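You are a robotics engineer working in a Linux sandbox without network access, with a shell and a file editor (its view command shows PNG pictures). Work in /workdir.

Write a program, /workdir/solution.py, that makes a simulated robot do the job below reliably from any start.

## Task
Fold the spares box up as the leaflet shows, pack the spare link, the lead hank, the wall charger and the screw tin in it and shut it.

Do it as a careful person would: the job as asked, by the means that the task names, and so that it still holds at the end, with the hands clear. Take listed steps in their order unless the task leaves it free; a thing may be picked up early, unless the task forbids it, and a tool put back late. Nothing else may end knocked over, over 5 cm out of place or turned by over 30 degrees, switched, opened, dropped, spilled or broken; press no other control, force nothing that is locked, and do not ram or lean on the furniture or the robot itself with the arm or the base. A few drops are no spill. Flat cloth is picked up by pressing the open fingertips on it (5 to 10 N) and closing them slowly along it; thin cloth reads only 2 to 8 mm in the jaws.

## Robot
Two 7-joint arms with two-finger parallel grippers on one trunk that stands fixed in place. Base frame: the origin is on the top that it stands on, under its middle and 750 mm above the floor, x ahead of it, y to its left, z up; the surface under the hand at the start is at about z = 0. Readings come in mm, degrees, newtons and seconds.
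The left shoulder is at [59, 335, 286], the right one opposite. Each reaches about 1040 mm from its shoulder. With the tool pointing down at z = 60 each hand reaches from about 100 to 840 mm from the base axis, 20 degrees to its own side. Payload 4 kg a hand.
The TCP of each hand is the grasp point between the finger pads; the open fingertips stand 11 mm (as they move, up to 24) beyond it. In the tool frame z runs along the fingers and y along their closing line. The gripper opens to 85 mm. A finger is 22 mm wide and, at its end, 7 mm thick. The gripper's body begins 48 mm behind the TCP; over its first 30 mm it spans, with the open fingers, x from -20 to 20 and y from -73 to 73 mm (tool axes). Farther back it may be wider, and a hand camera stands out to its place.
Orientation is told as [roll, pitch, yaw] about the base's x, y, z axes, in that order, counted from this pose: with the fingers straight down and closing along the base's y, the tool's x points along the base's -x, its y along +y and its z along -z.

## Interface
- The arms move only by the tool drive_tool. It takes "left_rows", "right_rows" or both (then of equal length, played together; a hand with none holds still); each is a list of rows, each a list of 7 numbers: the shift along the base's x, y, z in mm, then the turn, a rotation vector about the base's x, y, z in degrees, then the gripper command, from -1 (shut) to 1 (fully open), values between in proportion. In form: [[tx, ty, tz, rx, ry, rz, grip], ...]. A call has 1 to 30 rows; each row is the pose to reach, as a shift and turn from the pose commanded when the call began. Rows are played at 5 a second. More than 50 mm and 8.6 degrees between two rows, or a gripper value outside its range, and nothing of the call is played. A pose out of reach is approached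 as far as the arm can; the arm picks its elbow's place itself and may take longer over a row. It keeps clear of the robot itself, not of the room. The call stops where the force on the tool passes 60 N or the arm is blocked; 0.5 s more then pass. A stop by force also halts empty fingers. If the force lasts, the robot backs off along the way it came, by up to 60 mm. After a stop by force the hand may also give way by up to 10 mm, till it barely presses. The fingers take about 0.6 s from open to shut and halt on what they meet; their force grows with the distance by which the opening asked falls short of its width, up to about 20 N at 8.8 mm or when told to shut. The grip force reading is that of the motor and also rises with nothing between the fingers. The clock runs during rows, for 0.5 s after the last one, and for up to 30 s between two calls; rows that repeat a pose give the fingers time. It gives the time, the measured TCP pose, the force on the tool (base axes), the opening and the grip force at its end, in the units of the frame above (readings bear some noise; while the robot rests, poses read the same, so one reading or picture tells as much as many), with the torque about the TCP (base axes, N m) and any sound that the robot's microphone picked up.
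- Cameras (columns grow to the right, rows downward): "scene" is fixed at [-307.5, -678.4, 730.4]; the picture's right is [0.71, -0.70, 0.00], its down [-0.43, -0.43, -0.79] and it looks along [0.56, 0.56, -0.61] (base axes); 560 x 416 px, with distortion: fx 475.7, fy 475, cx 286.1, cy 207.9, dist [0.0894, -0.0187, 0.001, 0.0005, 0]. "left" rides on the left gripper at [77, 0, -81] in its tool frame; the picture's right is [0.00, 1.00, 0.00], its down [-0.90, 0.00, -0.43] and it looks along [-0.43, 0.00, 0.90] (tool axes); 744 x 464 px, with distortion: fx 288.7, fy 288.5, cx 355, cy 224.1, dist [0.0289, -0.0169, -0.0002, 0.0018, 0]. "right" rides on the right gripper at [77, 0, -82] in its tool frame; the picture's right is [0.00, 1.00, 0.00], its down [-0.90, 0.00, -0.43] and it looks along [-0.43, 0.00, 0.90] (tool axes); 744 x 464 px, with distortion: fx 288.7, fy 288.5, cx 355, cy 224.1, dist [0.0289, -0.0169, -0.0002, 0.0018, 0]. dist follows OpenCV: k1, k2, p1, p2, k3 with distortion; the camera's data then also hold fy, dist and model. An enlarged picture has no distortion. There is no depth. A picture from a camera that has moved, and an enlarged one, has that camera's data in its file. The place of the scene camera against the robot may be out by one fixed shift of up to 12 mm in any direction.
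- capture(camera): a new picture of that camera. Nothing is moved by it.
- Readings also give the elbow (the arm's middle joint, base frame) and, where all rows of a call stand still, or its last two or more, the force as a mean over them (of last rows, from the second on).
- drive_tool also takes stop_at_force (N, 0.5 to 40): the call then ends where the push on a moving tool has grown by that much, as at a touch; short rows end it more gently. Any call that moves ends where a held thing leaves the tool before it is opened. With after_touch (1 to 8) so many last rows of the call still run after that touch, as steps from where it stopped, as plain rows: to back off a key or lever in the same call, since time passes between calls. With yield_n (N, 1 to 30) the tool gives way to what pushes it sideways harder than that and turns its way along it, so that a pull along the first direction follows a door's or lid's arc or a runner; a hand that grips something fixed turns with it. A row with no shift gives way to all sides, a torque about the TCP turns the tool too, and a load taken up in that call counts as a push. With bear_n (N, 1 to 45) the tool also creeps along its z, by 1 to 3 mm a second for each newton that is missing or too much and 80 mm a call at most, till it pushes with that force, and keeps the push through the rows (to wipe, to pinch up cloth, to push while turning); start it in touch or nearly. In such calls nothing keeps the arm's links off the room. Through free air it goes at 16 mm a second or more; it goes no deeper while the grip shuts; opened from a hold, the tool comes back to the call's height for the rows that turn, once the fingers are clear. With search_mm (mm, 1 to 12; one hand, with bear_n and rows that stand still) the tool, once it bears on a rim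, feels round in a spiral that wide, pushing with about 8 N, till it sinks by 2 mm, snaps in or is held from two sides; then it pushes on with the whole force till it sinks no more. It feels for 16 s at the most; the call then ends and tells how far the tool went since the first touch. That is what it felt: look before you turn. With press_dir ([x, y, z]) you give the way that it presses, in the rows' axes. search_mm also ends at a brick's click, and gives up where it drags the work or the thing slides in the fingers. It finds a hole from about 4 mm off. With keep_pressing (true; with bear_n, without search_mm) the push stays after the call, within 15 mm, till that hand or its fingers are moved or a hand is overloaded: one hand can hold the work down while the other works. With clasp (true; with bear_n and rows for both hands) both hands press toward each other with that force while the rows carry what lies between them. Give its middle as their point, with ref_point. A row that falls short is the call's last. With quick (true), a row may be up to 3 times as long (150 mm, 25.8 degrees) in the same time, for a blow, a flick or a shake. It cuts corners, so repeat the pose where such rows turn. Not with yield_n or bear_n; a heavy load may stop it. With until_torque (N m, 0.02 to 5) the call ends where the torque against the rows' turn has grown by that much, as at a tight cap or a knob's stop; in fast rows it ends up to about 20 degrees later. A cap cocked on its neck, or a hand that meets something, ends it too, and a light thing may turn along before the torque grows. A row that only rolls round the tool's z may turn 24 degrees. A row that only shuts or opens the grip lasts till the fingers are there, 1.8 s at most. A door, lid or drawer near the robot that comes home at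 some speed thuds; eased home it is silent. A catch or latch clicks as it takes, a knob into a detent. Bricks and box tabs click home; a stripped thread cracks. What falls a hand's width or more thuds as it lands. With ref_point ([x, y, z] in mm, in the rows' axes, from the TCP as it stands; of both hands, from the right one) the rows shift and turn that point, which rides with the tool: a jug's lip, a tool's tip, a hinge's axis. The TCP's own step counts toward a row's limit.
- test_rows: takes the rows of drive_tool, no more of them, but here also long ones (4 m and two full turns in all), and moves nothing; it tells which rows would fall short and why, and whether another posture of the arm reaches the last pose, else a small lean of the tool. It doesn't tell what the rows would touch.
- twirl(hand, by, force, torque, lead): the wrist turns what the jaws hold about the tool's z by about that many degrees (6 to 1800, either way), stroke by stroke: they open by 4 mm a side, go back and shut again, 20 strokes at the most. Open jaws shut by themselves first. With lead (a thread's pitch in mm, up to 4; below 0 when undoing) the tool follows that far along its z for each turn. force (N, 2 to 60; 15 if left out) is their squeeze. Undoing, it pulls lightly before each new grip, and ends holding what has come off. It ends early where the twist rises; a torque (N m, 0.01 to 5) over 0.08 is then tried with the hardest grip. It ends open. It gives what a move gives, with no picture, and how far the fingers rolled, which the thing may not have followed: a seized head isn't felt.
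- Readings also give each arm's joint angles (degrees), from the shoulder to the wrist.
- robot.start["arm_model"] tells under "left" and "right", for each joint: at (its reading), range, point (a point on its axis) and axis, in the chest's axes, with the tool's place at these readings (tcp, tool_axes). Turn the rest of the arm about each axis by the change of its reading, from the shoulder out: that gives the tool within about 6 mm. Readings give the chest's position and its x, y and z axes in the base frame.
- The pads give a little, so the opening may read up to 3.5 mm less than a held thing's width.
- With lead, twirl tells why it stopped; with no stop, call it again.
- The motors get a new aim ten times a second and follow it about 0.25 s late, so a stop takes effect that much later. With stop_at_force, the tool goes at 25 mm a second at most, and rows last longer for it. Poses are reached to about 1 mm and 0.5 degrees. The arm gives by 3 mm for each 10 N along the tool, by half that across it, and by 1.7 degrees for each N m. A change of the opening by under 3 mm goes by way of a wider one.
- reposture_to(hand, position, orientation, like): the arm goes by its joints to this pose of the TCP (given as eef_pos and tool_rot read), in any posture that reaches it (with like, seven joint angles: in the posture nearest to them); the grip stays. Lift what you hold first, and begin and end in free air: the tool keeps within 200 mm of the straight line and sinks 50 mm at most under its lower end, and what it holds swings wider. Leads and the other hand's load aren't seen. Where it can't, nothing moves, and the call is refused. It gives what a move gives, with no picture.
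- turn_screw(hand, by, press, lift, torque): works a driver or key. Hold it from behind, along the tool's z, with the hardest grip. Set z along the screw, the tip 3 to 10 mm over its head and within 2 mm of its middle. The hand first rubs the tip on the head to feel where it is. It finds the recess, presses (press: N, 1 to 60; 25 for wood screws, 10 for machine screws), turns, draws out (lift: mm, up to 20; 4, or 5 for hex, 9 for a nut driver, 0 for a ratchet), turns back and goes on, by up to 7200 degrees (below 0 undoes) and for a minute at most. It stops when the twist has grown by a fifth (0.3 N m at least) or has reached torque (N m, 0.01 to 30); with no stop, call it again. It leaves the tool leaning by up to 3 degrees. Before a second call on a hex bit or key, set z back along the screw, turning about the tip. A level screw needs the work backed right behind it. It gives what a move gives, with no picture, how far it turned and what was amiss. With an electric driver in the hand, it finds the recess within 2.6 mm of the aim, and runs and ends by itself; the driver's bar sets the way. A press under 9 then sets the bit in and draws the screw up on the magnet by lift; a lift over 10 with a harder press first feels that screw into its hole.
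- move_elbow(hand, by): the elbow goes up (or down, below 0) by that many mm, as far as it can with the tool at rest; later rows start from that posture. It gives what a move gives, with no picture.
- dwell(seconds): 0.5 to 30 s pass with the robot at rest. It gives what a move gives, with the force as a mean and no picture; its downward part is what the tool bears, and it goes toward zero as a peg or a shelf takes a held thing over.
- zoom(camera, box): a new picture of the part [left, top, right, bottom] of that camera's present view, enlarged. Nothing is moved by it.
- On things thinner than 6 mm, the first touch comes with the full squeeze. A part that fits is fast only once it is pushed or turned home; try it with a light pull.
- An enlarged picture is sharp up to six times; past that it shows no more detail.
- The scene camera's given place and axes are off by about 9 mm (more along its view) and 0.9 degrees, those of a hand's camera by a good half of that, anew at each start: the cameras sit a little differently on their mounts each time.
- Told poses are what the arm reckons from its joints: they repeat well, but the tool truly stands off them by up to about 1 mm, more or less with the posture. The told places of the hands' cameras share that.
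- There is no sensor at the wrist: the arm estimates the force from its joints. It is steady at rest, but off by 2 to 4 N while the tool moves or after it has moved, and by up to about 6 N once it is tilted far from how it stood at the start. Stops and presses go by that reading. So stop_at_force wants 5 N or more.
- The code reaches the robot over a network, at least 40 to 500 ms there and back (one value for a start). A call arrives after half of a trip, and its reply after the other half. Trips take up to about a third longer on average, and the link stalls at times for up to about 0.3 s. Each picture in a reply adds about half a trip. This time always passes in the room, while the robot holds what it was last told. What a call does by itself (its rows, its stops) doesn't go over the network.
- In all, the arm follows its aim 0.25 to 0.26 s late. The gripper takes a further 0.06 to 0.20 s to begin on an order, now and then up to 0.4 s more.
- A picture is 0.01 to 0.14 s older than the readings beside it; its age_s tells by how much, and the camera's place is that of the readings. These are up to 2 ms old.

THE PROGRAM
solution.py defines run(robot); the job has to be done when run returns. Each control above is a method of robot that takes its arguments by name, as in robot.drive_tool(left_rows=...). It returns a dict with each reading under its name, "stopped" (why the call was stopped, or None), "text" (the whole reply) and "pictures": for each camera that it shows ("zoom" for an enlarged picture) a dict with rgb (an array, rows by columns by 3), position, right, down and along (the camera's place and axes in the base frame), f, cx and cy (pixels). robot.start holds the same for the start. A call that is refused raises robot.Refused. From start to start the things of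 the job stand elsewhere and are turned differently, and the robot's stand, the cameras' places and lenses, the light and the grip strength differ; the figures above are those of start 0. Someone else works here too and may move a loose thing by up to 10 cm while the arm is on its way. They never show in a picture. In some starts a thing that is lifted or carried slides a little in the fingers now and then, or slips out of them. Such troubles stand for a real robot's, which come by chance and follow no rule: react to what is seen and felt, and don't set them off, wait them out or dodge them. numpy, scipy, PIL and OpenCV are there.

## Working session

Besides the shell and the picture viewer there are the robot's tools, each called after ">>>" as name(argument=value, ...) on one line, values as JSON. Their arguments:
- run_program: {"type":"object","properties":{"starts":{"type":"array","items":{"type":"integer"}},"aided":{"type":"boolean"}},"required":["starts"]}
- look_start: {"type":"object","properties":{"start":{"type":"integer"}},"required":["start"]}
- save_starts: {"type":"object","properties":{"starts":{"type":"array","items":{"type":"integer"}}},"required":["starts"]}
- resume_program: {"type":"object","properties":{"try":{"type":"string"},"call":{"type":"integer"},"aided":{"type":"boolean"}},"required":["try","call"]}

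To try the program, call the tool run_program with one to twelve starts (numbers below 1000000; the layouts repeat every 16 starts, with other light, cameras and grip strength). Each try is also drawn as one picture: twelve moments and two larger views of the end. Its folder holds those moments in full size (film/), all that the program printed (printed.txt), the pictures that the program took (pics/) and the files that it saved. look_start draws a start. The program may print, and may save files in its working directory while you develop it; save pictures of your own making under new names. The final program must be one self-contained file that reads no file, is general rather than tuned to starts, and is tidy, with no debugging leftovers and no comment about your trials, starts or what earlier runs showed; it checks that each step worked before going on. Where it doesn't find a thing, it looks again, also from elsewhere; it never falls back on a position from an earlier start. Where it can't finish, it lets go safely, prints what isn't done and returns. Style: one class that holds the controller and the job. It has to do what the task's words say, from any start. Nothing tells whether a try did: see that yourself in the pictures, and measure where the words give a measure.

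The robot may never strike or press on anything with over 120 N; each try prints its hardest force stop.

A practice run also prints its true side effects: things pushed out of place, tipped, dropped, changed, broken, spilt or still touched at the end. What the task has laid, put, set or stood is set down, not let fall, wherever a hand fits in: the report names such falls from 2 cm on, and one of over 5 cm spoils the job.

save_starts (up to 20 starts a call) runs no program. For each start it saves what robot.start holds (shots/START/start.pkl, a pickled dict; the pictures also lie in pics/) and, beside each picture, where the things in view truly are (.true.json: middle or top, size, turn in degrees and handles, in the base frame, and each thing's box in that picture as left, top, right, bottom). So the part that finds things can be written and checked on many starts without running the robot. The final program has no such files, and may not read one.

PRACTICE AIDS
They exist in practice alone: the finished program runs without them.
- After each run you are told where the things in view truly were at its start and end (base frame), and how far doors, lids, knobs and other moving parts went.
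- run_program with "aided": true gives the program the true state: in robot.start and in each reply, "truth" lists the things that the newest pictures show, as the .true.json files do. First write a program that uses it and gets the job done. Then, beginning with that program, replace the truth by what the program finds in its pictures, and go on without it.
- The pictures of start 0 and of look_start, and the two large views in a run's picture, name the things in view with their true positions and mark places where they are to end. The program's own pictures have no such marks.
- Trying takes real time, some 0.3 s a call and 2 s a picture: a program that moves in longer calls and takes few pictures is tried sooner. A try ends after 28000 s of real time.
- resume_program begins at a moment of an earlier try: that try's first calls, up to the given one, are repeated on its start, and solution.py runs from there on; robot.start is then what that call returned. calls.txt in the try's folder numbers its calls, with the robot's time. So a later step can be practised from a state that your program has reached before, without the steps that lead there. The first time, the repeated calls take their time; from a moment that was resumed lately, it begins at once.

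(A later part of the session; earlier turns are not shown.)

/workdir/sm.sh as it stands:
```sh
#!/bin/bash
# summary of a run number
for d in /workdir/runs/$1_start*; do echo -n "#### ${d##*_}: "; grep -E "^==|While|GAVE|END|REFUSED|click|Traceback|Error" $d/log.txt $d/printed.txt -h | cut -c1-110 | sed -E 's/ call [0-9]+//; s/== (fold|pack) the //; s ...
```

>>> run_program(starts=[17,18,21,24,28,29,30,31], aided=true)

```text
start 17: the program ran to its end; ended at 824 s after 327 calls; force stops 0; side effects: none; picture: runs/074_start17/film.png
truly, at the start (base frame, mm): spares box middle [194.0, 44.0, 2.0], turned -90.0 degrees; spare link middle [9.0, 217.0, 8.0], turned 17.0 degrees; spares box inside top [196.0, 44.0, 3.0], turned -90.0 degrees; lead hank middle [254.0, 259.0, 11.0], turned 26.0 degrees; wall charger middle [68.0, -147.0, 11.0], turned -50.0 degrees; screw tin middle [149.0, -161.0, 9.0], turned -74.0 degrees; spares box right lid wing middle [363.0, -63.0, 2.0], turned to 0.0 degrees (shut 90.0, open 0.0); spares box lid middle [361.0, 43.0, 2.0], turned to -0.0 degrees (shut 90.0, open 0.0); spares box lid flap middle [437.0, 43.0, 2.0], turned to 0.0 degrees (shut 90.0, open 0.0); spares box right back ear middle [279.0, -71.0, 2.0], turned to 0.0 degrees (shut 90.0, open 0.0); spares box back wall middle [280.0, 44.0, 2.0], turned to -0.0 degrees (shut 90.0, open 0.0); spares box left lid wing middle [364.0, 149.0, 2.0], turned to 0.0 degrees (shut 90.0, open 0.0); spares box right side middle [194.0, -71.0, 2.0], turned to 0.0 degrees (shut 90.0, open 0.0); spares box left back ear middle [280.0, 159.0, 2.0], turned to 0.0 degrees (shut 90.0, open 0.0); box leaflet middle [340.0, -305.0, 133.0], turned -92.0 degrees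; spares box left side middle [195.0, 160.0, 2.0], turned to 0.0 degrees (shut 90.0, open 0.0)
truly, at the end (base frame, mm): spares box middle [225.0, 50.0, 2.0], turned -92.0 degrees; spare link middle [9.0, 217.0, 8.0], turned 17.0 degrees; spares box inside top [226.0, 50.0, 3.0], turned -92.0 degrees; lead hank middle [254.0, 259.0, 11.0], turned 26.0 degrees; wall charger middle [68.0, -147.0, 11.0], turned -50.0 degrees; screw tin middle [149.0, -161.0, 9.0], turned -74.0 degrees; box leaflet middle [340.0, -305.0, 133.0], turned -92.0 degrees; spares box left side middle [229.0, 146.0, 21.0], turned to 89.5 degrees (shut 90.0, open 0.0); spares box left front ear middle [164.0, 125.0, 21.0], turned to 89.5 degrees (shut 90.0, open 0.0); spares box wall top middle [161.0, 52.0, 39.0], turned to 92.4 degrees (shut 90.0, open 0.0); spares box left back ear middle [291.0, 122.0, 21.0], turned to 89.3 degrees (shut 90.0, open 0.0); spares box right side middle [221.0, -47.0, 21.0], turned to 89.6 degrees (shut 90.0, open 0.0); spares box inner wall middle [165.0, 52.0, 21.0], turned to 86.6 degrees (shut 90.0, open 0.0); spares box front wall middle [158.0, 53.0, 21.0], turned to 89.2 degrees (shut 90.0, open 0.0); spares box right front ear middle [158.0, -21.0, 21.0], turned to 89.5 degrees (shut 90.0, open 0.0); spares box right back ear middle [286.0, -28.0, 21.0], turned to 87.2 degrees (shut 90.0, open 0.0)
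truly, parts that move: spares box right lid wing turns from 90 (shut) to 0 (open) degrees: 0 at the start, 0 to 0.3 on the way, 0.3 at the end; spares box lid turns from 90 (shut) to 0 (open) degrees: -0 at the start, -0.1 to 0.1 on the way, 0.1 at the end; spares box lid flap turns from 90 (shut) to 0 (open) degrees: 0 at the start, 0 to 0.2 on the way, 0.2 at the end; spares box right back ear turns from 90 (shut) to 0 (open) degrees: 0 at the start, -78.6 to 170.2 on the way, 87.2 at the end; spares box back wall turns from 90 (shut) to 0 (open) degrees: -0 at the start, -1.5 to 0.4 on the way, -0.1 at the end; spares box left lid wing turns from 90 (shut) to 0 (open) degrees: 0 at the start, 0 to 0.1 on the way, 0 at the end; spares box right side turns from 90 (shut) to 0 (open) degrees: 0 at the start, -0.1 to 160.8 on the way, 89.6 at the end; spares box left back ear turns from 90 (shut) to 0 (open) degrees: 0 at the start, -74.7 to 172 on the way, 89.3 at the end

start 18: the program ran to its end; ended at 1219 s after 447 calls; force stops 0; side effects: none; picture: runs/074_start18/film.png
truly, at the start (base frame, mm): spares box middle [161.0, -3.0, 2.0], turned 91.0 degrees; spare link middle [208.0, -196.0, 8.0], turned 178.0 degrees; spares box inside top [159.0, -3.0, 3.0], turned 91.0 degrees; lead hank middle [42.0, -208.0, 11.0], turned 150.0 degrees; wall charger middle [270.0, 207.0, 11.0], turned 126.0 degrees; spares box right front ear middle [246.0, 113.0, 2.0], turned to 0.0 degrees (shut 90.0, open 0.0); spares box left front ear middle [249.0, -117.0, 2.0], turned to 0.0 degrees (shut 90.0, open 0.0); spares box inner wall middle [291.0, -1.0, 2.0], turned to 0.0 degrees (shut 90.0, open 0.0); spares box wall top middle [269.0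, -2.0, 2.0], turned to -0.0 degrees (shut 90.0, open 0.0); spares box front wall middle [247.0, -2.0, 2.0], turned to -0.0 degrees (shut 90.0, open 0.0); spares box left side middle [162.0, -119.0, 2.0], turned to 0.0 degrees (shut 90.0, open 0.0)
truly, at the end (base frame, mm): spares box middle [126.0, 26.0, 2.0], turned -86.0 degrees; spare link middle [162.0, 3.0, 11.0], turned 94.0 degrees; spares box inside top [127.0, 26.0, 3.0], turned -86.0 degrees; lead hank middle [123.0, 79.0, 14.0], turned -176.0 degrees; wall charger middle [116.0, -27.0, 14.0], turned 93.0 degrees; screw tin middle [113.0, 26.0, 12.0], turned -147.0 degrees; spares box left lid wing middle [259.0, 137.0, 73.0], turned to 45.0 degrees (shut 90.0, open 0.0); spares box lid flap middle [308.0, 39.0, 114.0], turned to 90.0 degrees (shut 90.0, open 0.0); spares box right lid wing middle [272.0, -66.0, 73.0], turned to 45.5 degrees (shut 90.0, open 0.0); spares box lid middle [270.0, 36.0, 64.0], turned to 0.7 degrees (shut 90.0, open 0.0); spares box left back ear middle [184.0, 105.0, 21.0], turned to 89.1 degrees (shut 90.0, open 0.0); spares box left side middle [119.0, 123.0, 21.0], turned to 89.3 degrees (shut 90.0, open 0.0); spares box right side middle [132.0, -70.0, 21.0], turned to 89.1 degrees (shut 90.0, open 0.0); spares box right back ear middle [194.0, -44.0, 21.0], turned to 89.0 degrees (shut 90.0, open 0.0); spares box back wall middle [207.0, 32.0, 13.0], turned to 38.3 degrees (shut 90.0, open 0.0); spares box wall top middle [62.0, 22.0, 40.0], turned to 90.7 degrees (shut 90.0, open 0.0)
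truly, parts that move: spares box right front ear turns from 90 (shut) to 0 (open) degrees: 0 at the start, -74.5 to 157.4 on the way, 89.5 at the end; spares box left front ear turns from 90 (shut) to 0 (open) degrees: 0 at the start, -67.2 to 163.2 on the way, 89.5 at the end; spares box inner wall turns from 90 (shut) to 0 (open) degrees: 0 at the start, 0 to 154.6 on the way, 88.2 at the end; spares box wall top turns from 90 (shut) to 0 (open) degrees: -0 at the start, -0 to 93.1 on the way, 90.7 at the end; spares box front wall turns from 90 (shut) to 0 (open) degrees: -0 at the start, -0.3 to 90.8 on the way, 89.2 at the end; spares box left side turns from 90 (shut) to 0 (open) degrees: 0 at the start, 0 to 158.4 on the way, 89.3 at the end; spares box back wall turns from 90 (shut) to 0 (open) degrees: -0 at the start, -2.9 to 84.9 on the way, 38.3 at the end; spares box lid turns from 90 (shut) to 0 (open) degrees: -0 at the start, -1.5 to 14.5 on the way, 0.7 at the end

start 21: the program ran to its end; ended at 1151 s after 497 calls; force stops 0; side effects: none; picture: runs/074_start21/film.png
truly, at the start (base frame, mm): spares box middle [164.0, -36.0, 2.0], turned -86.0 degrees; spare link middle [17.0, 155.0, 8.0], turned -30.0 degrees; spares box inside top [166.0, -36.0, 3.0], turned -86.0 degrees; lead hank middle [310.0, 140.0, 11.0], turned 21.0 degrees; wall charger middle [10.0, -181.0, 11.0], turned -79.0 degrees; screw tin middle [208.0, -210.0, 9.0], turned -80.0 degrees; box leaflet middle [358.0, -374.0, 133.0], turned -88.0 degrees; spares box left lid wing middle [325.0, 81.0, 2.0], turned to 0.0 degrees (shut 90.0, open 0.0); spares box right lid wing middle [340.0, -130.0, 2.0], turned to 0.0 degrees (shut 90.0, open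 0.0); spares box lid flap middle [406.0, -20.0, 2.0], turned to 0.0 degrees (shut 90.0, open 0.0); spares box lid middle [330.0, -25.0, 2.0], turned to -0.0 degrees (shut 90.0, open 0.0); spares box right back ear middle [257.0, -145.0, 2.0], turned to 0.0 degrees (shut 90.0, open 0.0); spares box left back ear middle [241.0, 85.0, 2.0], turned to 0.0 degrees (shut 90.0, open 0.0); spares box back wall middle [250.0, -30.0, 2.0], turned to -0.0 degrees (shut 90.0, open 0.0); spares box left side middle [156.0, 79.0, 2.0], turned to 0.0 degrees (shut 90.0, open 0.0); spares box right side middle [172.0, -152.0, 2.0], turned to 0.0 degrees (shut 90.0, open 0.0)
truly, at the end (base frame, mm): spares box middle [153.0, 31.0, 2.0], turned -87.0 degrees; spare link middle [194.0, 7.0, 11.0], turned -88.0 degrees; spares box inside top [155.0, 31.0, 3.0], turned -87.0 degrees; lead hank middle [153.0, 84.0, 14.0], turned 3.0 degrees; wall charger middle [144.0, -22.0, 14.0], turned -87.0 degrees; screw tin middle [140.0, 32.0, 12.0], turned -87.0 degrees; spares box left lid wing middle [287.0, 140.0, 73.0], turned to 45.1 degrees (shut 90.0, open 0.0); spares box lid flap middle [336.0, 41.0, 114.0], turned to 89.4 degrees (shut 90.0, open 0.0); spares box right lid wing middle [299.0, -63.0, 73.0], turned to 46.1 degrees (shut 90.0, open 0.0); spares box lid middle [298.0, 39.0, 64.0], turned to 0.7 degrees (shut 90.0, open 0.0); spares box left back ear middle [213.0, 109.0, 21.0], turned to 89.0 degrees (shut 90.0, open 0.0); spares box left side middle [148.0, 127.0, 21.0], turned to 89.4 degrees (shut 90.0, open 0.0); spares box right side middle [159.0, -66.0, 21.0], turned to 89.4 degrees (shut 90.0, open 0.0); box leaflet middle [358.0, -374.0, 133.0], turned -88.0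 degrees; spares box right back ear middle [221.0, -41.0, 21.0], turned to 89.3 degrees (shut 90.0, open 0.0); spares box back wall middle [235.0, 35.0, 13.0], turned to 38.3 degrees (shut 90.0, open 0.0)
truly, parts that move: spares box left lid wing turns from 90 (shut) to 0 (open) degrees: 0 at the start, 0 to 87.9 on the way, 45.1 at the end; spares box right lid wing turns from 90 (shut) to 0 (open) degrees: 0 at the start, 0 to 92.6 on the way, 46.1 at the end; spares box lid flap turns from 90 (shut) to 0 (open) degrees: 0 at the start, 0 to 172 on the way, 89.4 at the end; spares box lid turns from 90 (shut) to 0 (open) degrees: -0 at the start, -0.2 to 14.3 on the way, 0.7 at the end; spares box right back ear turns from 90 (shut) to 0 (open) degrees: 0 at the start, -77.6 to 172 on the way, 89.3 at the end; spares box left back ear turns from 90 (shut) to 0 (open) degrees: 0 at the start, -53.8 to 172 on the way, 89 at the end; spares box back wall turns from 90 (shut) to 0 (open) degrees: -0 at the start, -0.3 to 85.3 on the way, 38.3 at the end; spares box left side turns from 90 (shut) to 0 (open) degrees: 0 at the start, 0 to 154.6 on the way, 89.4 at the end

start 24: the program ran to its end; ended at 1309 s after 508 calls; force stops 0; side effects: none; picture: runs/074_start24/film.png
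truly, at the start (base frame, mm): spares box middle [165.0, -33.0, 2.0], turned -81.0 degrees; spare link middle [16.0, 169.0, 8.0], turned 32.0 degrees; spares box inside top [167.0, -33.0, 3.0], turned -81.0 degrees; lead hank middle [164.0, 216.0, 11.0], turned -6.0 degrees; wall charger middle [7.0, -178.0, 11.0], turned -107.0 degrees; screw tin middle [167.0, -264.0, 9.0], turned -126.0 degrees; box leaflet middle [346.0, -382.0, 133.0], turned -80.0 degrees; spares box right lid wing middle [349.0, -110.0, 2.0], turned to 0.0 degrees (shut 90.0, open 0.0); spares box right back ear middle [267.0, -133.0, 2.0], turned to 0.0 degrees (shut 90.0, open 0.0); spares box lid flap middle [404.0, 6.0, 2.0], turned to 0.0 degrees (shut 90.0, open 0.0); spares box left lid wing middle [314.0, 99.0, 2.0], turned to 0.0 degrees (shut 90.0, open 0.0); spares box lid middle [329.0, -6.0, 2.0], turned to -0.0 degrees (shut 90.0, open 0.0); spares box right side middle [184.0, -147.0, 2.0], turned to 0.0 degrees (shut 90.0, open 0.0); spares box left back ear middle [230.0, 95.0, 2.0], turned to 0.0 degrees (shut 90.0, open 0.0); spares box back wall middle [250.0, -19.0, 2.0], turned to -0.0 degrees (shut 90.0, open 0.0); spares box right front ear middle [98.0, -161.0, 2.0], turned to 0.0 degrees (shut 90.0, open 0.0)
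truly, at the end (base frame, mm): spares box middle [200.0, 26.0, 2.0], turned -90.0 degrees; spare link middle [235.0, 1.0, 11.0], turned 90.0 degrees; spares box inside top [202.0, 26.0, 3.0], turned -90.0 degrees; lead hank middle [201.0, 80.0, 14.0], turned 0.0 degrees; wall charger middle [186.0, -26.0, 14.0], turned -91.0 degrees; screw tin middle [186.0, 28.0, 12.0], turned -121.0 degrees; spares box left lid wing middle [202.0, 119.0, 25.0], turned to 86.9 degrees (shut 90.0, open 0.0); spares box left side middle [200.0, 123.0, 21.0], turned to 89.2 degrees (shut 90.0, open 0.0); spares box left back ear middle [263.0, 101.0, 21.0], turned to 90.6 degrees (shut 90.0, open 0.0); spares box right lid wing middle [202.0, -67.0, 25.0], turned to 86.9 degrees (shut 90.0, open 0.0); spares box right side middle [200.0, -71.0, 21.0], turned to 89.4 degrees (shut 90.0, open 0.0); spares box lid middle [204.0, 26.0, 39.0], turned to 90.3 degrees (shut 90.0, open 0.0); box leaflet middle [346.0, -382.0, 133.0], turned -80.0 degrees; spares box wall top middle [136.0, 26.0, 40.0], turned to 90.6 degrees (shut 90.0, open 0.0); spares box right back ear middle [263.0, -49.0, 21.0], turned to 90.4 degrees (shut 90.0, open 0.0); spares box right front ear middle [137.0, -47.0, 21.0], turned to 89.5 degrees (shut 90.0, open 0.0)
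truly, parts that move: spares box right lid wing turns from 90 (shut) to 0 (open) degrees: 0 at the start, 0 to 98 on the way, 86.9 at the end; spares box right back ear turns from 90 (shut) to 0 (open) degrees: 0 at the start, -78.2 to 172 on the way, 90.4 at the end; spares box lid flap turns from 90 (shut) to 0 (open) degrees: 0 at the start, 0 to 172 on the way, 91.3 at the end; spares box left lid wing turns from 90 (shut) to 0 (open) degrees: 0 at the start, 0 to 95.5 on the way, 86.9 at the end; spares box lid turns from 90 (shut) to 0 (open) degrees: -0 at the start, -0.2 to 90.3 on the way, 90.3 at the end; spares box right side turns from 90 (shut) to 0 (open) degrees: 0 at the start, 0 to 160.7 on the way, 89.4 at the end; spares box left back ear turns from 90 (shut) to 0 (open) degrees: 0 at the start, -78.1 to 172 on the way, 90.6 at the end; spares box back wall turns from 90 (shut) to 0 (open) degrees: -0 at the start, -0.4 to 90.7 on the way, 90.7 at the end

start 28: the program ran to its end; ended at 1116 s after 473 calls; force stops 0; side effects: none; picture: runs/074_start28/film.png
truly, at the start (base frame, mm): spares box middle [139.0, -44.0, 2.0], turned -91.0 degrees; spare link middle [150.0, 220.0, 8.0], turned -2.0 degrees; lead hank middle [212.0, 143.0, 11.0], turned 4.0 degrees; wall charger middle [32.0, -234.0, 11.0], turned -65.0 degrees; screw tin middle [179.0, -256.0, 9.0], turned -93.0 degrees; box leaflet middle [350.0, -401.0, 133.0], turned -89.0 degrees; spares box left lid wing middle [310.0, 59.0, 2.0], turned to 0.0 degrees (shut 90.0, open 0.0); spares box lid flap middle [382.0, -48.0, 2.0], turned to 0.0 degrees (shut 90.0, open 0.0); spares box lid middle [306.0, -47.0, 2.0], turned to -0.0 degrees (shut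 90.0, open 0.0); spares box left back ear middle [226.0, 70.0, 2.0], turned to 0.0 degrees (shut 90.0, open 0.0); spares box back wall middle [225.0, -45.0, 2.0], turned to -0.0 degrees (shut 90.0, open 0.0); spares box right lid wing middle [306.0, -153.0, 2.0], turned to 0.0 degrees (shut 90.0, open 0.0); spares box left side middle [141.0, 72.0, 2.0], turned to 0.0 degrees (shut 90.0, open 0.0); spares box right back ear middle [222.0, -161.0, 2.0], turned to 0.0 degrees (shut 90.0, open 0.0); spares box right side middle [138.0, -160.0, 2.0], turned to 0.0 degrees (shut 90.0, open 0.0); spares box front wall middle [54.0, -43.0, 2.0], turned to -0.0 degrees (shut 90.0, open 0.0)
truly, at the end (base frame, mm): spares box middle [154.0, 30.0, 2.0], turned -87.0 degrees; spare link middle [191.0, 8.0, 11.0], turned 93.0 degrees; spares box inside top [156.0, 30.0, 3.0], turned -87.0 degrees; lead hank middle [153.0, 83.0, 14.0], turned 3.0 degrees; wall charger middle [144.0, -22.0, 14.0], turned -87.0 degrees; screw tin middle [140.0, 33.0, 12.0], turned -147.0 degrees; spares box left lid wing middle [288.0, 139.0, 73.0], turned to 46.1 degrees (shut 90.0, open 0.0); spares box lid flap middle [336.0, 40.0, 114.0], turned to 90.2 degrees (shut 90.0, open 0.0); spares box right lid wing middle [299.0, -64.0, 73.0], turned to 46.9 degrees (shut 90.0, open 0.0); spares box lid middle [298.0, 38.0, 64.0], turned to 0.7 degrees (shut 90.0, open 0.0); spares box left back ear middle [213.0, 108.0, 20.0], turned to 89.2 degrees (shut 90.0, open 0.0); spares box left side middle [149.0, 126.0, 21.0], turned to 89.6 degrees (shut 90.0, open 0.0); spares box right side middle [159.0, -67.0, 21.0], turned to 89.6 degrees (shut 90.0, open 0.0); spares box right back ear middle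 [221.0, -41.0, 20.0], turned to 89.0 degrees (shut 90.0, open 0.0); box leaflet middle [350.0, -401.0, 133.0], turned -89.0 degrees; spares box back wall middle [235.0, 34.0, 13.0], turned to 38.3 degrees (shut 90.0, open 0.0)
truly, parts that move: spares box left lid wing turns from 90 (shut) to 0 (open) degrees: 0 at the start, 0 to 91.2 on the way, 46.1 at the end; spares box lid flap turns from 90 (shut) to 0 (open) degrees: 0 at the start, 0 to 172 on the way, 90.2 at the end; spares box lid turns from 90 (shut) to 0 (open) degrees: -0 at the start, -0.1 to 14.7 on the way, 0.7 at the end; spares box left back ear turns from 90 (shut) to 0 (open) degrees: 0 at the start, -74.6 to 172 on the way, 89.2 at the end; spares box back wall turns from 90 (shut) to 0 (open) degrees: -0 at the start, -0.3 to 85.2 on the way, 38.3 at the end; spares box right lid wing turns from 90 (shut) to 0 (open) degrees: 0 at the start, 0 to 94.7 on the way, 46.9 at the end; spares box left side turns from 90 (shut) to 0 (open) degrees: 0 at the start, 0 to 160.4 on the way, 89.6 at the end; spares box right back ear turns from 90 (shut) to 0 (open) degrees: 0 at the start, -77.9 to 172 on the way, 89 at the end

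start 29: the program ran to its end; ended at 1355 s after 525 calls; force stops 0; side effects: none; picture: runs/074_start29/film.png
truly, at the start (base frame, mm): spares box middle [190.0, -43.0, 2.0], turned -70.0 degrees; spare link middle [65.0, 154.0, 8.0], turned 12.0 degrees; spares box inside top [192.0, -43.0, 3.0], turned -70.0 degrees; lead hank middle [247.0, 180.0, 11.0], turned 1.0 degrees; wall charger middle [-1.0, -185.0, 11.0], turned -109.0 degrees; screw tin middle [169.0, -275.0, 9.0], turned -112.0 degrees; box leaflet middle [318.0, -416.0, 133.0], turned -92.0 degrees; spares box lid flap middle [418.0, 39.0, 2.0], turned to 0.0 degrees (shut 90.0, open 0.0); spares box lid middle [347.0, 13.0, 2.0], turned to -0.0 degrees (shut 90.0, open 0.0); spares box left lid wing middle [313.0, 114.0, 2.0], turned to 0.0 degrees (shut 90.0, open 0.0); spares box back wall middle [271.0, -14.0, 2.0], turned to -0.0 degrees (shut 90.0, open 0.0); spares box left back ear middle [231.0, 94.0, 2.0], turned to 0.0 degrees (shut 90.0, open 0.0); spares box right lid wing middle [385.0, -86.0, 2.0], turned to 0.0 degrees (shut 90.0, open 0.0); spares box right back ear middle [310.0, -123.0, 2.0], turned to 0.0 degrees (shut 90.0, open 0.0); spares box left side middle [151.0, 65.0, 2.0], turned to 0.0 degrees (shut 90.0, open 0.0); spares box right side middle [230.0, -152.0, 2.0], turned to 0.0 degrees (shut 90.0, open 0.0)
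truly, at the end (base frame, mm): spares box middle [200.0, 26.0, 2.0], turned -90.0 degrees; spare link middle [235.0, 1.0, 11.0], turned -89.0 degrees; spares box inside top [202.0, 26.0, 3.0], turned -90.0 degrees; lead hank middle [200.0, 80.0, 14.0], turned 0.0 degrees; wall charger middle [186.0, -26.0, 14.0], turned -90.0 degrees; screw tin middle [185.0, 28.0, 12.0], turned -117.0 degrees; spares box left lid wing middle [202.0, 119.0, 25.0], turned to 86.8 degrees (shut 90.0, open 0.0); spares box left side middle [199.0, 123.0, 21.0], turned to 88.9 degrees (shut 90.0, open 0.0); spares box left back ear middle [263.0, 101.0, 21.0], turned to 90.4 degrees (shut 90.0, open 0.0); spares box right lid wing middle [202.0, -67.0, 25.0], turned to 86.9 degrees (shut 90.0, open 0.0); spares box right side middle [200.0, -71.0, 21.0], turned to 89.3 degrees (shut 90.0, open 0.0); spares box lid middle [204.0, 26.0, 39.0], turned to 90.0 degrees (shut 90.0, open 0.0); spares box wall top middle [136.0, 26.0, 40.0], turned to 86.5 degrees (shut 90.0, open 0.0); spares box right back ear middle [263.0, -49.0, 21.0], turned to 90.5 degrees (shut 90.0, open 0.0); box leaflet middle [318.0, -416.0, 133.0], turned -92.0 degrees; spares box lid flap middle [143.0, 26.0, 23.0], turned to 90.9 degrees (shut 90.0, open 0.0)
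truly, parts that move: spares box lid flap turns from 90 (shut) to 0 (open) degrees: 0 at the start, 0 to 172 on the way, 90.9 at the end; spares box lid turns from 90 (shut) to 0 (open) degrees: -0 at the start, -0.1 to 90 on the way, 90 at the end; spares box left lid wing turns from 90 (shut) to 0 (open) degrees: 0 at the start, 0 to 96 on the way, 86.8 at the end; spares box back wall turns from 90 (shut) to 0 (open) degrees: -0 at the start, -0.3 to 90.7 on the way, 90.7 at the end; spares box left back ear turns from 90 (shut) to 0 (open) degrees: 0 at the start, -78.1 to 172 on the way, 90.4 at the end; spares box right lid wing turns from 90 (shut) to 0 (open) degrees: 0 at the start, 0 to 94.4 on the way, 86.9 at the end; spares box right back ear turns from 90 (shut) to 0 (open) degrees: 0 at the start, -78.4 to 172 on the way, 90.5 at the end; spares box left side turns from 90 (shut) to 0 (open) degrees: 0 at the start, 0 to 160.7 on the way, 88.9 at the end

start 30: the program crashed; ended at 184 s after 75 calls; force stops 0; side effects: none; picture: runs/074_start30/film.png
truly, at the start (base frame, mm): spares box middle [186.0, -5.0, 2.0], turned 84.0 degrees; spares box inside top [185.0, -4.0, 3.0], turned 84.0 degrees; lead hank middle [20.0, -185.0, 11.0], turned -179.0 degrees; wall charger middle [170.0, 177.0, 11.0], turned 86.0 degrees; screw tin middle [118.0, 194.0, 9.0], turned 92.0 degrees; spares box right front ear middle [285.0, 101.0, 2.0], turned to 0.0 degrees (shut 90.0, open 0.0); spares box left front ear middle [260.0, -129.0, 2.0], turned to 0.0 degrees (shut 90.0, open 0.0); spares box inner wall middle [316.0, -19.0, 2.0], turned to 0.0 degrees (shut 90.0, open 0.0); spares box right side middle [199.0, 110.0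, 2.0], turned to 0.0 degrees (shut 90.0, open 0.0); spares box wall top middle [294.0, -16.0, 2.0], turned to -0.0 degrees (shut 90.0, open 0.0); spares box front wall middle [272.0, -14.0, 2.0], turned to -0.0 degrees (shut 90.0, open 0.0); spares box left side middle [174.0, -120.0, 2.0], turned to 0.0 degrees (shut 90.0, open 0.0); spares box right back ear middle [114.0, 119.0, 2.0], turned to 0.0 degrees (shut 90.0, open 0.0)
truly, at the end (base frame, mm): spares box middle [185.0, -6.0, 2.0], turned 85.0 degrees; spare link middle [175.0, -209.0, 8.0], turned -147.0 degrees; spares box inside top [184.0, -6.0, 3.0], turned 85.0 degrees; lead hank middle [20.0, -185.0, 11.0], turned -179.0 degrees; wall charger middle [134.0, 178.0, 11.0], turned 86.0 degrees; screw tin middle [100.0, 195.0, 9.0], turned 95.0 degrees; spares box right side middle [194.0, 93.0, 20.0], turned to 80.7 degrees (shut 90.0, open 0.0); spares box right front ear middle [278.0, 99.0, 18.0], turned to -35.8 degrees (shut 90.0, open 0.0); spares box right back ear middle [115.0, 113.0, 18.0], turned to -35.8 degrees (shut 90.0, open 0.0); spares box left side middle [175.0, -121.0, 2.0], turned to 0.1 degrees (shut 90.0, open 0.0); spares box left front ear middle [261.0, -129.0, 2.0], turned to 0.0 degrees (shut 90.0, open 0.0); spares box left back ear middle [90.0, -113.0, 2.0], turned to 0.1 degrees (shut 90.0, open 0.0); spares box front wall middle [271.0, -14.0, 2.0], turned to 0.1 degrees (shut 90.0, open 0.0); spares box wall top middle [293.0, -16.0, 2.0], turned to -0.0 degrees (shut 90.0, open 0.0); spares box right lid wing middle [27.0, 115.0, 2.0], turned to -0.0 degrees (shut 90.0, open 0.0); spares box inner wall middle [315.0, -18.0, 2.0], turned to -0.0 degrees (shut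 90.0, open 0.0)
truly, parts that move: spares box right front ear turns from 90 (shut) to 0 (open) degrees: 0 at the start, -73.8 to 0.1 on the way, -35.8 at the end; spares box left front ear turns from 90 (shut) to 0 (open) degrees: 0 at the start, 0 to 0 on the way, 0 at the end; spares box inner wall turns from 90 (shut) to 0 (open) degrees: 0 at the start, 0 to 0 on the way, -0 at the end; spares box right side turns from 90 (shut) to 0 (open) degrees: 0 at the start, -0.1 to 160.3 on the way, 80.7 at the end; spares box wall top turns from 90 (shut) to 0 (open) degrees: -0 at the start, -0 to -0 on the way, -0 at the end; spares box front wall turns from 90 (shut) to 0 (open) degrees: -0 at the start, -0 to 0.1 on the way, 0.1 at the end; spares box left side turns from 90 (shut) to 0 (open) degrees: 0 at the start, 0 to 0.1 on the way, 0.1 at the end; spares box right back ear turns from 90 (shut) to 0 (open) degrees: 0 at the start, -73.8 to 0.1 on the way, -35.8 at the end
Traceback (most recent call last):
  File "solution.py", line 1313, in run
    c.state=c.robot.dwell(seconds=dt); c.note(c.robot.capture(camera='scene')); print('after',dt,{k:c.truth[k]['now'] for k in ('lid','back wall','lid flap','left lid wing','right lid wing')},'lid' in c.now)
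                                                                                                    ~~~~~~~^^^
KeyError: 'left lid wing'

start 31: the program ran to its end; ended at 1120 s after 463 calls; force stops 0; side effects: none; picture: runs/074_start31/film.png
truly, at the start (base frame, mm): spares box middle [132.0, -29.0, 2.0], turned -94.0 degrees; spare link middle [33.0, 184.0, 8.0], turned -26.0 degrees; spares box inside top [133.0, -29.0, 3.0], turned -94.0 degrees; lead hank middle [203.0, 221.0, 11.0], turned 17.0 degrees; wall charger middle [104.0, -230.0, 11.0], turned -107.0 degrees; screw tin middle [194.0, -264.0, 9.0], turned -56.0 degrees; box leaflet middle [367.0, -401.0, 133.0], turned -91.0 degrees; spares box left lid wing middle [307.0, 65.0, 2.0], turned to 0.0 degrees (shut 90.0, open 0.0); spares box lid flap middle [373.0, -46.0, 2.0], turned to 0.0 degrees (shut 90.0, open 0.0); spares box right lid wing middle [293.0, -146.0, 2.0], turned to 0.0 degrees (shut 90.0, open 0.0); spares box left back ear middle [224.0, 80.0, 2.0], turned to 0.0 degrees (shut 90.0, open 0.0); spares box lid middle [297.0, -41.0, 2.0], turned to -0.0 degrees (shut 90.0, open 0.0); spares box right back ear middle [208.0, -150.0, 2.0], turned to 0.0 degrees (shut 90.0, open 0.0); spares box back wall middle [217.0, -35.0, 2.0], turned to -0.0 degrees (shut 90.0, open 0.0); spares box left side middle [140.0, 86.0, 2.0], turned to 0.0 degrees (shut 90.0, open 0.0); spares box right side middle [124.0, -145.0, 2.0], turned to 0.0 degrees (shut 90.0, open 0.0)
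truly, at the end (base frame, mm): spares box middle [152.0, 28.0, 2.0], turned -86.0 degrees; spare link middle [188.0, 6.0, 11.0], turned -87.0 degrees; spares box inside top [153.0, 28.0, 3.0], turned -86.0 degrees; lead hank middle [149.0, 81.0, 14.0], turned 4.0 degrees; wall charger middle [141.0, -25.0, 14.0], turned 94.0 degrees; screw tin middle [139.0, 29.0, 12.0], turned -26.0 degrees; spares box left lid wing middle [284.0, 139.0, 73.0], turned to 46.2 degrees (shut 90.0, open 0.0); spares box lid flap middle [334.0, 41.0, 114.0], turned to 90.5 degrees (shut 90.0, open 0.0); spares box right lid wing middle [298.0, -64.0, 73.0], turned to 45.3 degrees (shut 90.0, open 0.0); spares box lid middle [295.0, 38.0, 64.0], turned to 0.6 degrees (shut 90.0, open 0.0); spares box left back ear middle [210.0, 108.0, 21.0], turned to 89.4 degrees (shut 90.0, open 0.0); spares box left side middle [145.0, 125.0, 21.0], turned to 88.9 degrees (shut 90.0, open 0.0); spares box right side middle [158.0, -68.0, 21.0], turned to 89.4 degrees (shut 90.0, open 0.0); spares box right back ear middle [220.0, -42.0, 21.0], turned to 89.4 degrees (shut 90.0, open 0.0); spares box back wall middle [233.0, 34.0, 13.0], turned to 38.4 degrees (shut 90.0, open 0.0); spares box wall top middle [88.0, 24.0, 40.0], turned to 87.8 degrees (shut 90.0, open 0.0)
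truly, parts that move: spares box left lid wing turns from 90 (shut) to 0 (open) degrees: 0 at the start, 0 to 92.3 on the way, 46.2 at the end; spares box lid flap turns from 90 (shut) to 0 (open) degrees: 0 at the start, 0 to 172 on the way, 90.5 at the end; spares box right lid wing turns from 90 (shut) to 0 (open) degrees: 0 at the start, 0 to 90.9 on the way, 45.3 at the end; spares box left back ear turns from 90 (shut) to 0 (open) degrees: 0 at the start, -72.5 to 172 on the way, 89.4 at the end; spares box lid turns from 90 (shut) to 0 (open) degrees: -0 at the start, -0.1 to 14.6 on the way, 0.6 at the end; spares box right back ear turns from 90 (shut) to 0 (open) degrees: 0 at the start, -78.1 to 172 on the way, 89.4 at the end; spares box back wall turns from 90 (shut) to 0 (open) degrees: -0 at the start, -0.3 to 84.9 on the way, 38.4 at the end; spares box left side turns from 90 (shut) to 0 (open) degrees: 0 at the start, 0 to 160 on the way, 88.9 at the end
```

```bash
cd /workdir; ./sm.sh 074; for s in 17 30; do echo; grep -v "swing True" runs/074_start$s/log.txt | grep -B14 -A3 "While\|GAVE" | cut -c1-190 | head -60; done
```

```text
#### start17: ......inner wall|front wall|CLICK|.GAVE UP could not fold the .END calls 325 823.1 |

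#### start18: ......inner wall|front wall|CLICK|..lid flap|spare link|!the hand has lost what it held.|lead hank|wall charger|screw tin|2 back wall|GAVE UP could not fold the back wall|END calls 445 1218.6 |

#### start21: ......inner wall|front wall|CLICK|..lid flap|spare link|lead hank|wall charger|12 REFUSED reposture_to it found no way there; nothing moved|!the left hand has no free way.|screw tin|2 back wall|GAVE UP could not fold the back wall|END calls 495 1150.5 |

#### start24: ......inner wall|front wall|CLICK|..lid flap|spare link|lead hank|wall charger|screw tin|2 back wall|== shut the lid|END calls 506 1307.3 |

#### start28: ......inner wall|front wall|CLICK|..lid flap|spare link|lead hank|wall charger|screw tin|!the hand has missed the screw tin.|2 back wall|GAVE UP could not fold the back wall|END calls 471 1116.0 |

#### start29: ......inner wall|front wall|CLICK|..lid flap|spare link|lead hank|wall charger|screw tin|2 back wall|== shut the lid|END calls 523 1353.5 |

#### start30: ..3 !the hand has lost what it held.|GAVE UP could not fold the .Traceback (most recent call last):|KeyError: 'left lid wing'|

#### start31: ......inner wall|front wall|CLICK|..lid flap|spare link|lead hank|wall charger|screw tin|2 back wall|GAVE UP could not fold the back wall|END calls 461 1120.0 |


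  cast left start [160.   97.7  30.4   0.    0.    4.8  60. ] hold [165.  -50.   27.1 135.    0.    0.    0. ] press None box [224.6  49.5  -2.6] cpu 0.3
 740 r p(165,-50,127) e(0,0,0) F(-0,1,1) w0 g32   >> 
 742 r p(164,-50,26) e(-1,-0,6) F(-3,-2,12) w0 g30   >> 
 743 r p(164,-50,26) e(-1,0,14) F(-6,-5,27) w0 g30   >> 
 748 l p(160,97,31) e(-0,-0,0) F(2,1,1) w60 g0   >> 
 751 l p(160,73,22) e(0,2,2) F(2,6,6) w61 g4   >> 
 753 l p(160,69,37) e(-0,0,0) F(1,-0,-1) w60 g0   >> 
 754 l p(160,104,26) e(-0,-0,0) F(0,-1,0) w46 g0   >> 
 756 l p(160,72,43) e(0,-0,0) F(1,1,0) w46 g0   >> 
 759 l p(160,68,39) e(-0,-0,0) F(2,1,1) w46 g0   >> 
 761 l p(160,85,67) e(0,0,0) F(2,1,-2) w46 g0   >> 
 764 l p(160,85,141) e(-0,-0,1) F(3,0,-1) w0 g32   >> 
 768 r p(165,-50,140) e(-0,0,-0) F(-1,-2,-1) w0 g32   >> 
  seen {'h1': 89.2, 'h2': 92.4, 'h3': 86.6, 'SL': 89.5, 'eLF': 89.5, 'eLB': 89.3, 'SR': 89.6, 'eRF': 89.5, 'eRB': 87.2}
GAVE UP could not fold the left lid wing
after 5 {'lid': 0.1, 'back wall': -0.1, 'lid flap': 0.2, 'left lid wing': 0.0, 'right lid wing': 0.3} False
after 30 {'lid': 0.1, 'back wall': -0.1, 'lid flap': 0.2, 'left lid wing': 0.0, 'right lid wing': 0.3} False
END calls 325 823.1 {'front wall': 89.2, 'wall top': 92.4, 'inner wall': 86.6, 'back wall': -0.1, 'lid': 0.1, 'lid flap': 0.2, 'left side': 89.5, 'left front ear': 89.5, 'left back ear': 89.

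  82 l p(-19,-49,33) e(1,-5,7) F(2,-10,21) w50 g9   >> SR=160 eRB=-74 eRF=-74
  84 l p(-20,-90,79) e(-0,-0,0) F(0,-0,-1) w46 g0   >> SR=81 eRB=-36 eRF=-36
  86 l p(-20,-90,140) e(0,-0,0) F(-0,2,-1) w0 g24   >> 
  91 r p(-19,52,140) e(1,-0,-0) F(-1,-0,0) w0 g24   >> 
  seen {'SR': 80.7, 'eRF': -35.8, 'eRB': -35.8}
== fold the left side call 37
  move box [185.2  -6.  174.7] -> [222.  25. 180.]
  carry wall charger [170. 177.  86.] ('left', array([178.3, 176.4,  35.6,  86. ,  20.9,  -1.5,  34. ]), array([208.3, 255. ,  34.6,  90. ,  21. ,  -0. ,  34. ])) cpu 0.7
 105 l p(24,-181,120) e(0,-0,0) F(0,-0,-1) w50 g0   >> 
 106 l p(24,-181,120) e(0,-0,-0) F(-1,-0,-1) w50 g0   >> 
 107 l p(23,-181,61) e(-0,0,-1) F(0,-1,-1) w50 g0   >> 
 108 l p(24,-181,36) e(0,0,-0) F(0,-0,-1) w50 g0   >> 
 110 l p(23,-181,40) e(-0,-0,4) F(-2,0,13) w24 g30   >> 
 111 l p(25,-182,61) e(0,0,0) F(-1,0,-0) w0 g24 stopped in row 3 (left hand): the held thing left the tool; the comman  >> 
While trying to fold the left side: the hand has lost what it held.
time: 111.2
left_eef_pos: [177.3, 177.6, 60.8]
left_tool_rot: [21.1, 0.1, 85.8]
--
left joints allow a turn about the tool's z of: [220.0, -330.0]
chest position: [0.2, 0.0, 285.6]
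chest axes: [[1.0, 0.0, 0.0], [0.0, 1.0, 0.0], [0.0, 0.0, 1.0]]
stopped in row 3 (left hand): the held thing left the tool; the commanded pose is now the measured one
 112 l p(24,-182,140) e(-0,-0,0) F(0,1,-1) w0 g24   >> 
  seen {'SR': 80.7, 'eRF': -35.8, 'eRB': -35.8}
  move box [185.2  -6.  174.7] -> [222.  25. 180.]
  carry wall charger [154. 178.  88.] ('left', array([162.3, 177.7,  35.6,  88. ,  21. ,  -0.7,  34. ]), array([208.3, 255. ,  34.6,  90. ,  21. ,  -0. ,  34. ])) cpu 0.7
 126 l p(40,-181,119) e(0,0,-1) F(-1,-0,-0) w50 g0   >> 
 127 l p(40,-181,120) e(-0,0,-0) F(0,-1,1) w50 g0   >> 
 128 l p(40,-181,62) e(0,0,-0) F(-0,1,0) w50 g0   >> 
 130 l p(40,-181,36) e(0,-0,-0) F(-1,0,0) w50 g0   >> 
 131 l p(39,-182,40) e(-0,-1,4) F(-2,-2,13) w25 g29   >> 
 132 l p(40,-181,60) e(0,0,0) F(-0,0,-1) w0 g25 stopped in row 3 (left hand): the held thing left the tool; the comman  >> 
While trying to fold the left side: the hand has lost what it held.
time: 132.5
left_eef_pos: [162.0, 178.1, 60.4]
left_tool_rot: [20.9, -0.1, 88.0]
--
left joints allow a turn about the tool's z of: [230.0, -330.0]
chest position: [0.2, 0.0, 285.6]
chest axes: [[1.0, 0.0, 0.0], [0.0, 1.0, 0.0], [0.0, 0.0, 1.0]]
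stopped in row 3 (left hand): the held thing left the tool; the commanded pose is now the measured one
 134 l p(40,-181,140) e(0,0,-0) F(-0,1,-2) w0 g24   >> 
  seen {'SR': 80.7, 'eRF': -35.8, 'eRB': -35.8}
  move box [185.2  -6.  174.7] -> [222.  25. 180.]
  carry wall charger [144. 177.  86.] ('left', array([152.3, 176.4,  35.6, 266. ,  20.9,  -1.5,  34. ]), array([208.3, 240. ,  34.6, 270. ,  21. ,  -0. ,  34. ])) cpu 0.4
 156 l p(50,-178,120) e(0,0,-0) F(0,-0,0) w50 g0   >> 
 157 l p(50,-178,120) e(0,0,-0) F(1,-1,0) w50 g0   >> 
 158 l p(50,-179,62) e(1,-0,0) F(-0,-1,-0) w50 g0   >> 
 160 l p(50,-179,35) e(1,-0,-0) F(-0,0,0) w50 g0   >> 
 162 l p(49,-179,40) e(-0,-0,4) F(-4,-1,14) w24 g29   >> 
 162 l p(50,-179,61) e(0,0,0) F(-2,0,-1) w0 g23 stopped in row 3 (left hand): the held thing left the tool; the comman  >> 
While trying to fold the left side: the hand has lost what it held.
time: 162.5
left_eef_pos: [151.9, 177.2, 61.1]
left_tool_rot: [-21.0, 0.1, -94.3]
--
right_eef_pos: [210.1, -190.0, 329.4]
right_tool_rot: [0.0, 12.0, 0.0]
right_wrist_force: [2.1, 0.3, 0.5]
```

```bash
cd /workdir; grep -v "swing True" runs/074_start24/log.txt | sed -n '/== fold the back wall/,$p' | cut -c1-200 | tail -62
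```

```text
1039 l p(203,-0,205) e(-0,0,0) F(2,-1,1) w0 g35   >> BW=35
1043 r p(-65,-55,205) e(-0,-0,-0) F(-1,1,-1) w0 g36   >> 
  seen {'h1': 89.2, 'h2': 88.0, 'h3': 90.9, 'BW': np.float64(34.8), 'flap': 91.5, 'SL': 88.9, 'eLF': 89.5, 'eLB': 90.6, 'WL': 46.4, 'SR': 89.6, 'eRF': 89.5, 'eRB': 90.4, 'WR': 47.4}
  cast left start [223.9   0.   81.3   0.    0.    0.    0. ] hold [-64.6 -55.   65.1 135.    0.    0.    0. ] press None box [153.7  27.7   3.3] cpu 0.4
1075 r p(-65,-55,165) e(-0,-0,0) F(-1,0,1) w0 g36   >> 
1078 r p(-64,-55,65) e(0,0,6) F(-0,-2,19) w0 g34   >> 
1079 r p(-64,-55,64) e(1,0,11) F(1,-4,30) w0 g34   >> 
1083 l p(223,-1,81) e(-1,-1,-1) F(1,-2,2) w0 g35   >> 
1087 l p(78,0,151) e(0,0,-0) F(2,1,-0) w0 g34   >> BW=84 lid=8
1090 l p(203,0,97) e(0,0,0) F(1,-2,1) w0 g35   >> BW=38 lid=1
1091 l p(203,0,205) e(-0,0,0) F(2,-3,2) w0 g35   >> 
1095 r p(-65,-55,205) e(0,0,-0) F(0,1,-0) w0 g36   >> 
  seen {'h1': 89.2, 'h2': 88.0, 'h3': 91.0, 'BW': np.float64(37.9), 'flap': 91.5, 'SL': 88.9, 'eLF': 89.5, 'eLB': 90.6, 'WL': 46.3, 'SR': 89.6, 'eRF': 89.5, 'eRB': 90.4, 'WR': 47.4}
  cast left start [218.6   0.   88.5   0.    0.    0.    0. ] hold [-64.6 -58.4  64.9 135.    0.   -8.    0. ] press None box [153.3  28.3   3.3] cpu 0.4
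1127 r p(-65,-58,165) e(-0,-0,0) F(1,0,0) w0 g35   >> 
1130 r p(-64,-59,65) e(0,-1,7) F(1,-3,20) w0 g34   >> 
1131 r p(-64,-59,65) e(0,-1,11) F(-1,-4,32) w0 g34   >> 
1136 l p(218,1,88) e(-1,1,-0) F(1,-1,-0) w0 g35   >> h2=92
1140 l p(78,-0,151) e(0,-0,-0) F(3,-1,-0) w0 g35   >> BW=86 lid=7
1142 l p(203,0,97) e(-0,0,-1) F(2,1,1) w0 g35   >> BW=40 lid=1
1144 l p(203,0,205) e(-0,0,-0) F(0,-2,-0) w0 g35   >> h3=88
1148 r p(-65,-59,205) e(0,-0,-0) F(0,1,-1) w0 g36   >>  box[153.6  29.4   3.2]
  seen {'h1': 89.2, 'h2': 90.6, 'h3': 88.3, 'BW': np.float64(40.3), 'flap': 91.5, 'SL': 89.4, 'eLF': 89.5, 'eLB': 90.6, 'WL': 46.3, 'SR': 89.5, 'eRF': 89.5, 'eRB': 90.4, 'WR': 47.3}
== shut the lid call 450
  move box [153.7  29.3   3.3] -> [205.  25.   0.]
1172 l p(35,-100,151) e(-0,-0,-0) F(2,-1,1) w36 g0   >> 
1174 l p(34,-100,51) e(-1,-0,-0) F(2,-2,1) w36 g0   >> 
1176 l p(35,-97,51) e(0,-1,-0) F(2,-1,-0) w3 g39   >> 
1179 l p(80,-105,51) e(-0,1,-0) F(1,1,1) w3 g38   >>  box[204.7  25.9   0.1]
1180 l p(35,-99,51) e(-0,1,0) F(2,-0,2) w36 g0   >> 
1183 l p(35,-100,205) e(-0,-0,0) F(0,-1,2) w0 g35   >> 
  cast left start [216.4  78.8  76.3   0.   -0.   -0.   63.5] hold [-70.6 -60.   65.    0.   -6.    0.    0. ] press None box [205.   24.7   0. ] cpu 0.4
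1194 r p(-71,-60,165) e(-0,0,-0) F(0,1,1) w0 g35   >> 
1197 r p(-70,-60,64) e(0,-0,6) F(-1,-2,17) w0 g34   >> 
1198 r p(-70,-60,64) e(0,-0,11) F(-1,-4,31) w0 g34   >> 
1203 l p(216,79,77) e(-0,-0,0) F(2,-2,1) w64 g0   >> 
1210 l p(18,82,122) e(1,0,0) F(3,-1,3) w64 g2   >> BW=91 lid=38
1211 r p(-78,-61,89) e(-0,-0,0) F(-1,0,-1) w0 g35   >> 
1215 r p(18,-82,122) e(0,-0,-0) F(2,-0,1) w64 g1   >>  box[202.3  25.7   0.3]
1217 l p(15,79,124) F(1,7,-1) r p(15,-79,124) F(0,-8,1)  [] >> BW=90 WL=92 WR=98 flap=91 h2=91 lid=37 [197.7  24.7  -0.3]
1220 l p(-10,80,97) F(2,4,1) r p(-9,-80,97) F(1,-5,1)  [] >> WL=96 lid=60 [199.   24.7   0. ]
1222 l p(-6,82,95) F(3,-2,2) r p(-6,-82,94) F(1,2,1)  [] >> WL=86 WR=86 lid=58 [198.7  25.3  -0.3]
1224 l p(-4,81,79) F(0,-2,0) r p(-4,-80,79) F(-0,0,1)  [] >> lid=72 [198.3  25.3  -0.3]
1227 l p(-4,81,119) F(1,-1,-0) r p(-4,-80,119) F(-0,0,-2)  [] >>  [198.3  25.3  -0.3]
1229 l p(-4,80,205) e(0,0,0) F(2,0,0) w0 g34   >>  box[198.4  25.4  -0.3]
1235 r p(-4,-80,205) e(-0,-0,0) F(0,-0,0) w0 g35   >> 
  seen {'h1': 89.2, 'h2': 90.6, 'h3': 88.4, 'BW': np.float64(89.9), 'lid': 71.6, 'flap': 91.4, 'SL': 89.2, 'eLF': 89.5, 'eLB': 90.6, 'WL': 86.5, 'SR': 89.4, 'eRF': 89.5, 'eRB': 90.4, 'WR': 86.6}
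  cast left start [-14.1  50.  102.5   0.    0.    0.    0. ] hold [-66.6 -60.   65.1   0.    0.    0.    0. ] press None box [198.3  25.3  -0.3] cpu 0.0
1243 r p(-67,-60,166) e(-0,0,0) F(-0,0,1) w0 g35   >> 
1246 r p(-67,-60,65) e(-0,0,6) F(-1,-3,18) w0 g33   >> flap=96
1247 r p(-66,-60,64) e(0,0,11) F(-1,-5,32) w0 g34   >> 
1251 l p(-14,50,102) e(-0,0,-0) F(2,-0,-0) w0 g35   >>  box[199.9  25.7  -0. ]
1254 l p(-17,49,75) e(1,-1,1) F(3,-1,5) w0 g34   >> lid=83
1256 r p(-74,-61,89) e(-0,-0,-0) F(1,-0,-1) w0 g36   >> 
1258 l p(-20,50,64) e(0,-0,1) F(3,-1,5) w0 g33   >> flap=91 lid=90
1260 l p(-20,50,85) e(0,0,0) F(1,1,1) w0 g35   >> 
1261 l p(-21,50,205) e(-0,0,-0) F(2,-1,1) w0 g36   >> 
1266 r p(-74,-60,205) e(-0,0,0) F(0,0,-0) w0 g36   >> 
  seen {'h1': 89.2, 'h2': 90.6, 'h3': 88.4, 'BW': np.float64(90.9), 'lid': 90.3, 'flap': 91.3, 'SL': 89.2, 'eLF': 89.5, 'eLB': 90.6, 'WL': 86.9, 'SR': 89.4, 'eRF': 89.5, 'eRB': 90.4, 'WR': 86.9}
after 5 {'lid': 90.3, 'back wall': np.float64(90.9), 'lid flap': 91.3, 'left lid wing': 86.9, 'right lid wing': 86.9} True
after 30 {'lid': 90.3, 'back wall': np.float64(90.9), 'lid flap': 91.3, 'left lid wing': 86.9, 'right lid wing': 86.9} True
END calls 506 1307.3 {'front wall': 89.2, 'wall top': 90.6, 'inner wall': 88.4, 'back wall': np.float64(90.9), 'lid': 90.3, 'lid flap': 91.3, 'left side': 89.2, 'left front ear': 89.5, 'left back ear'
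```

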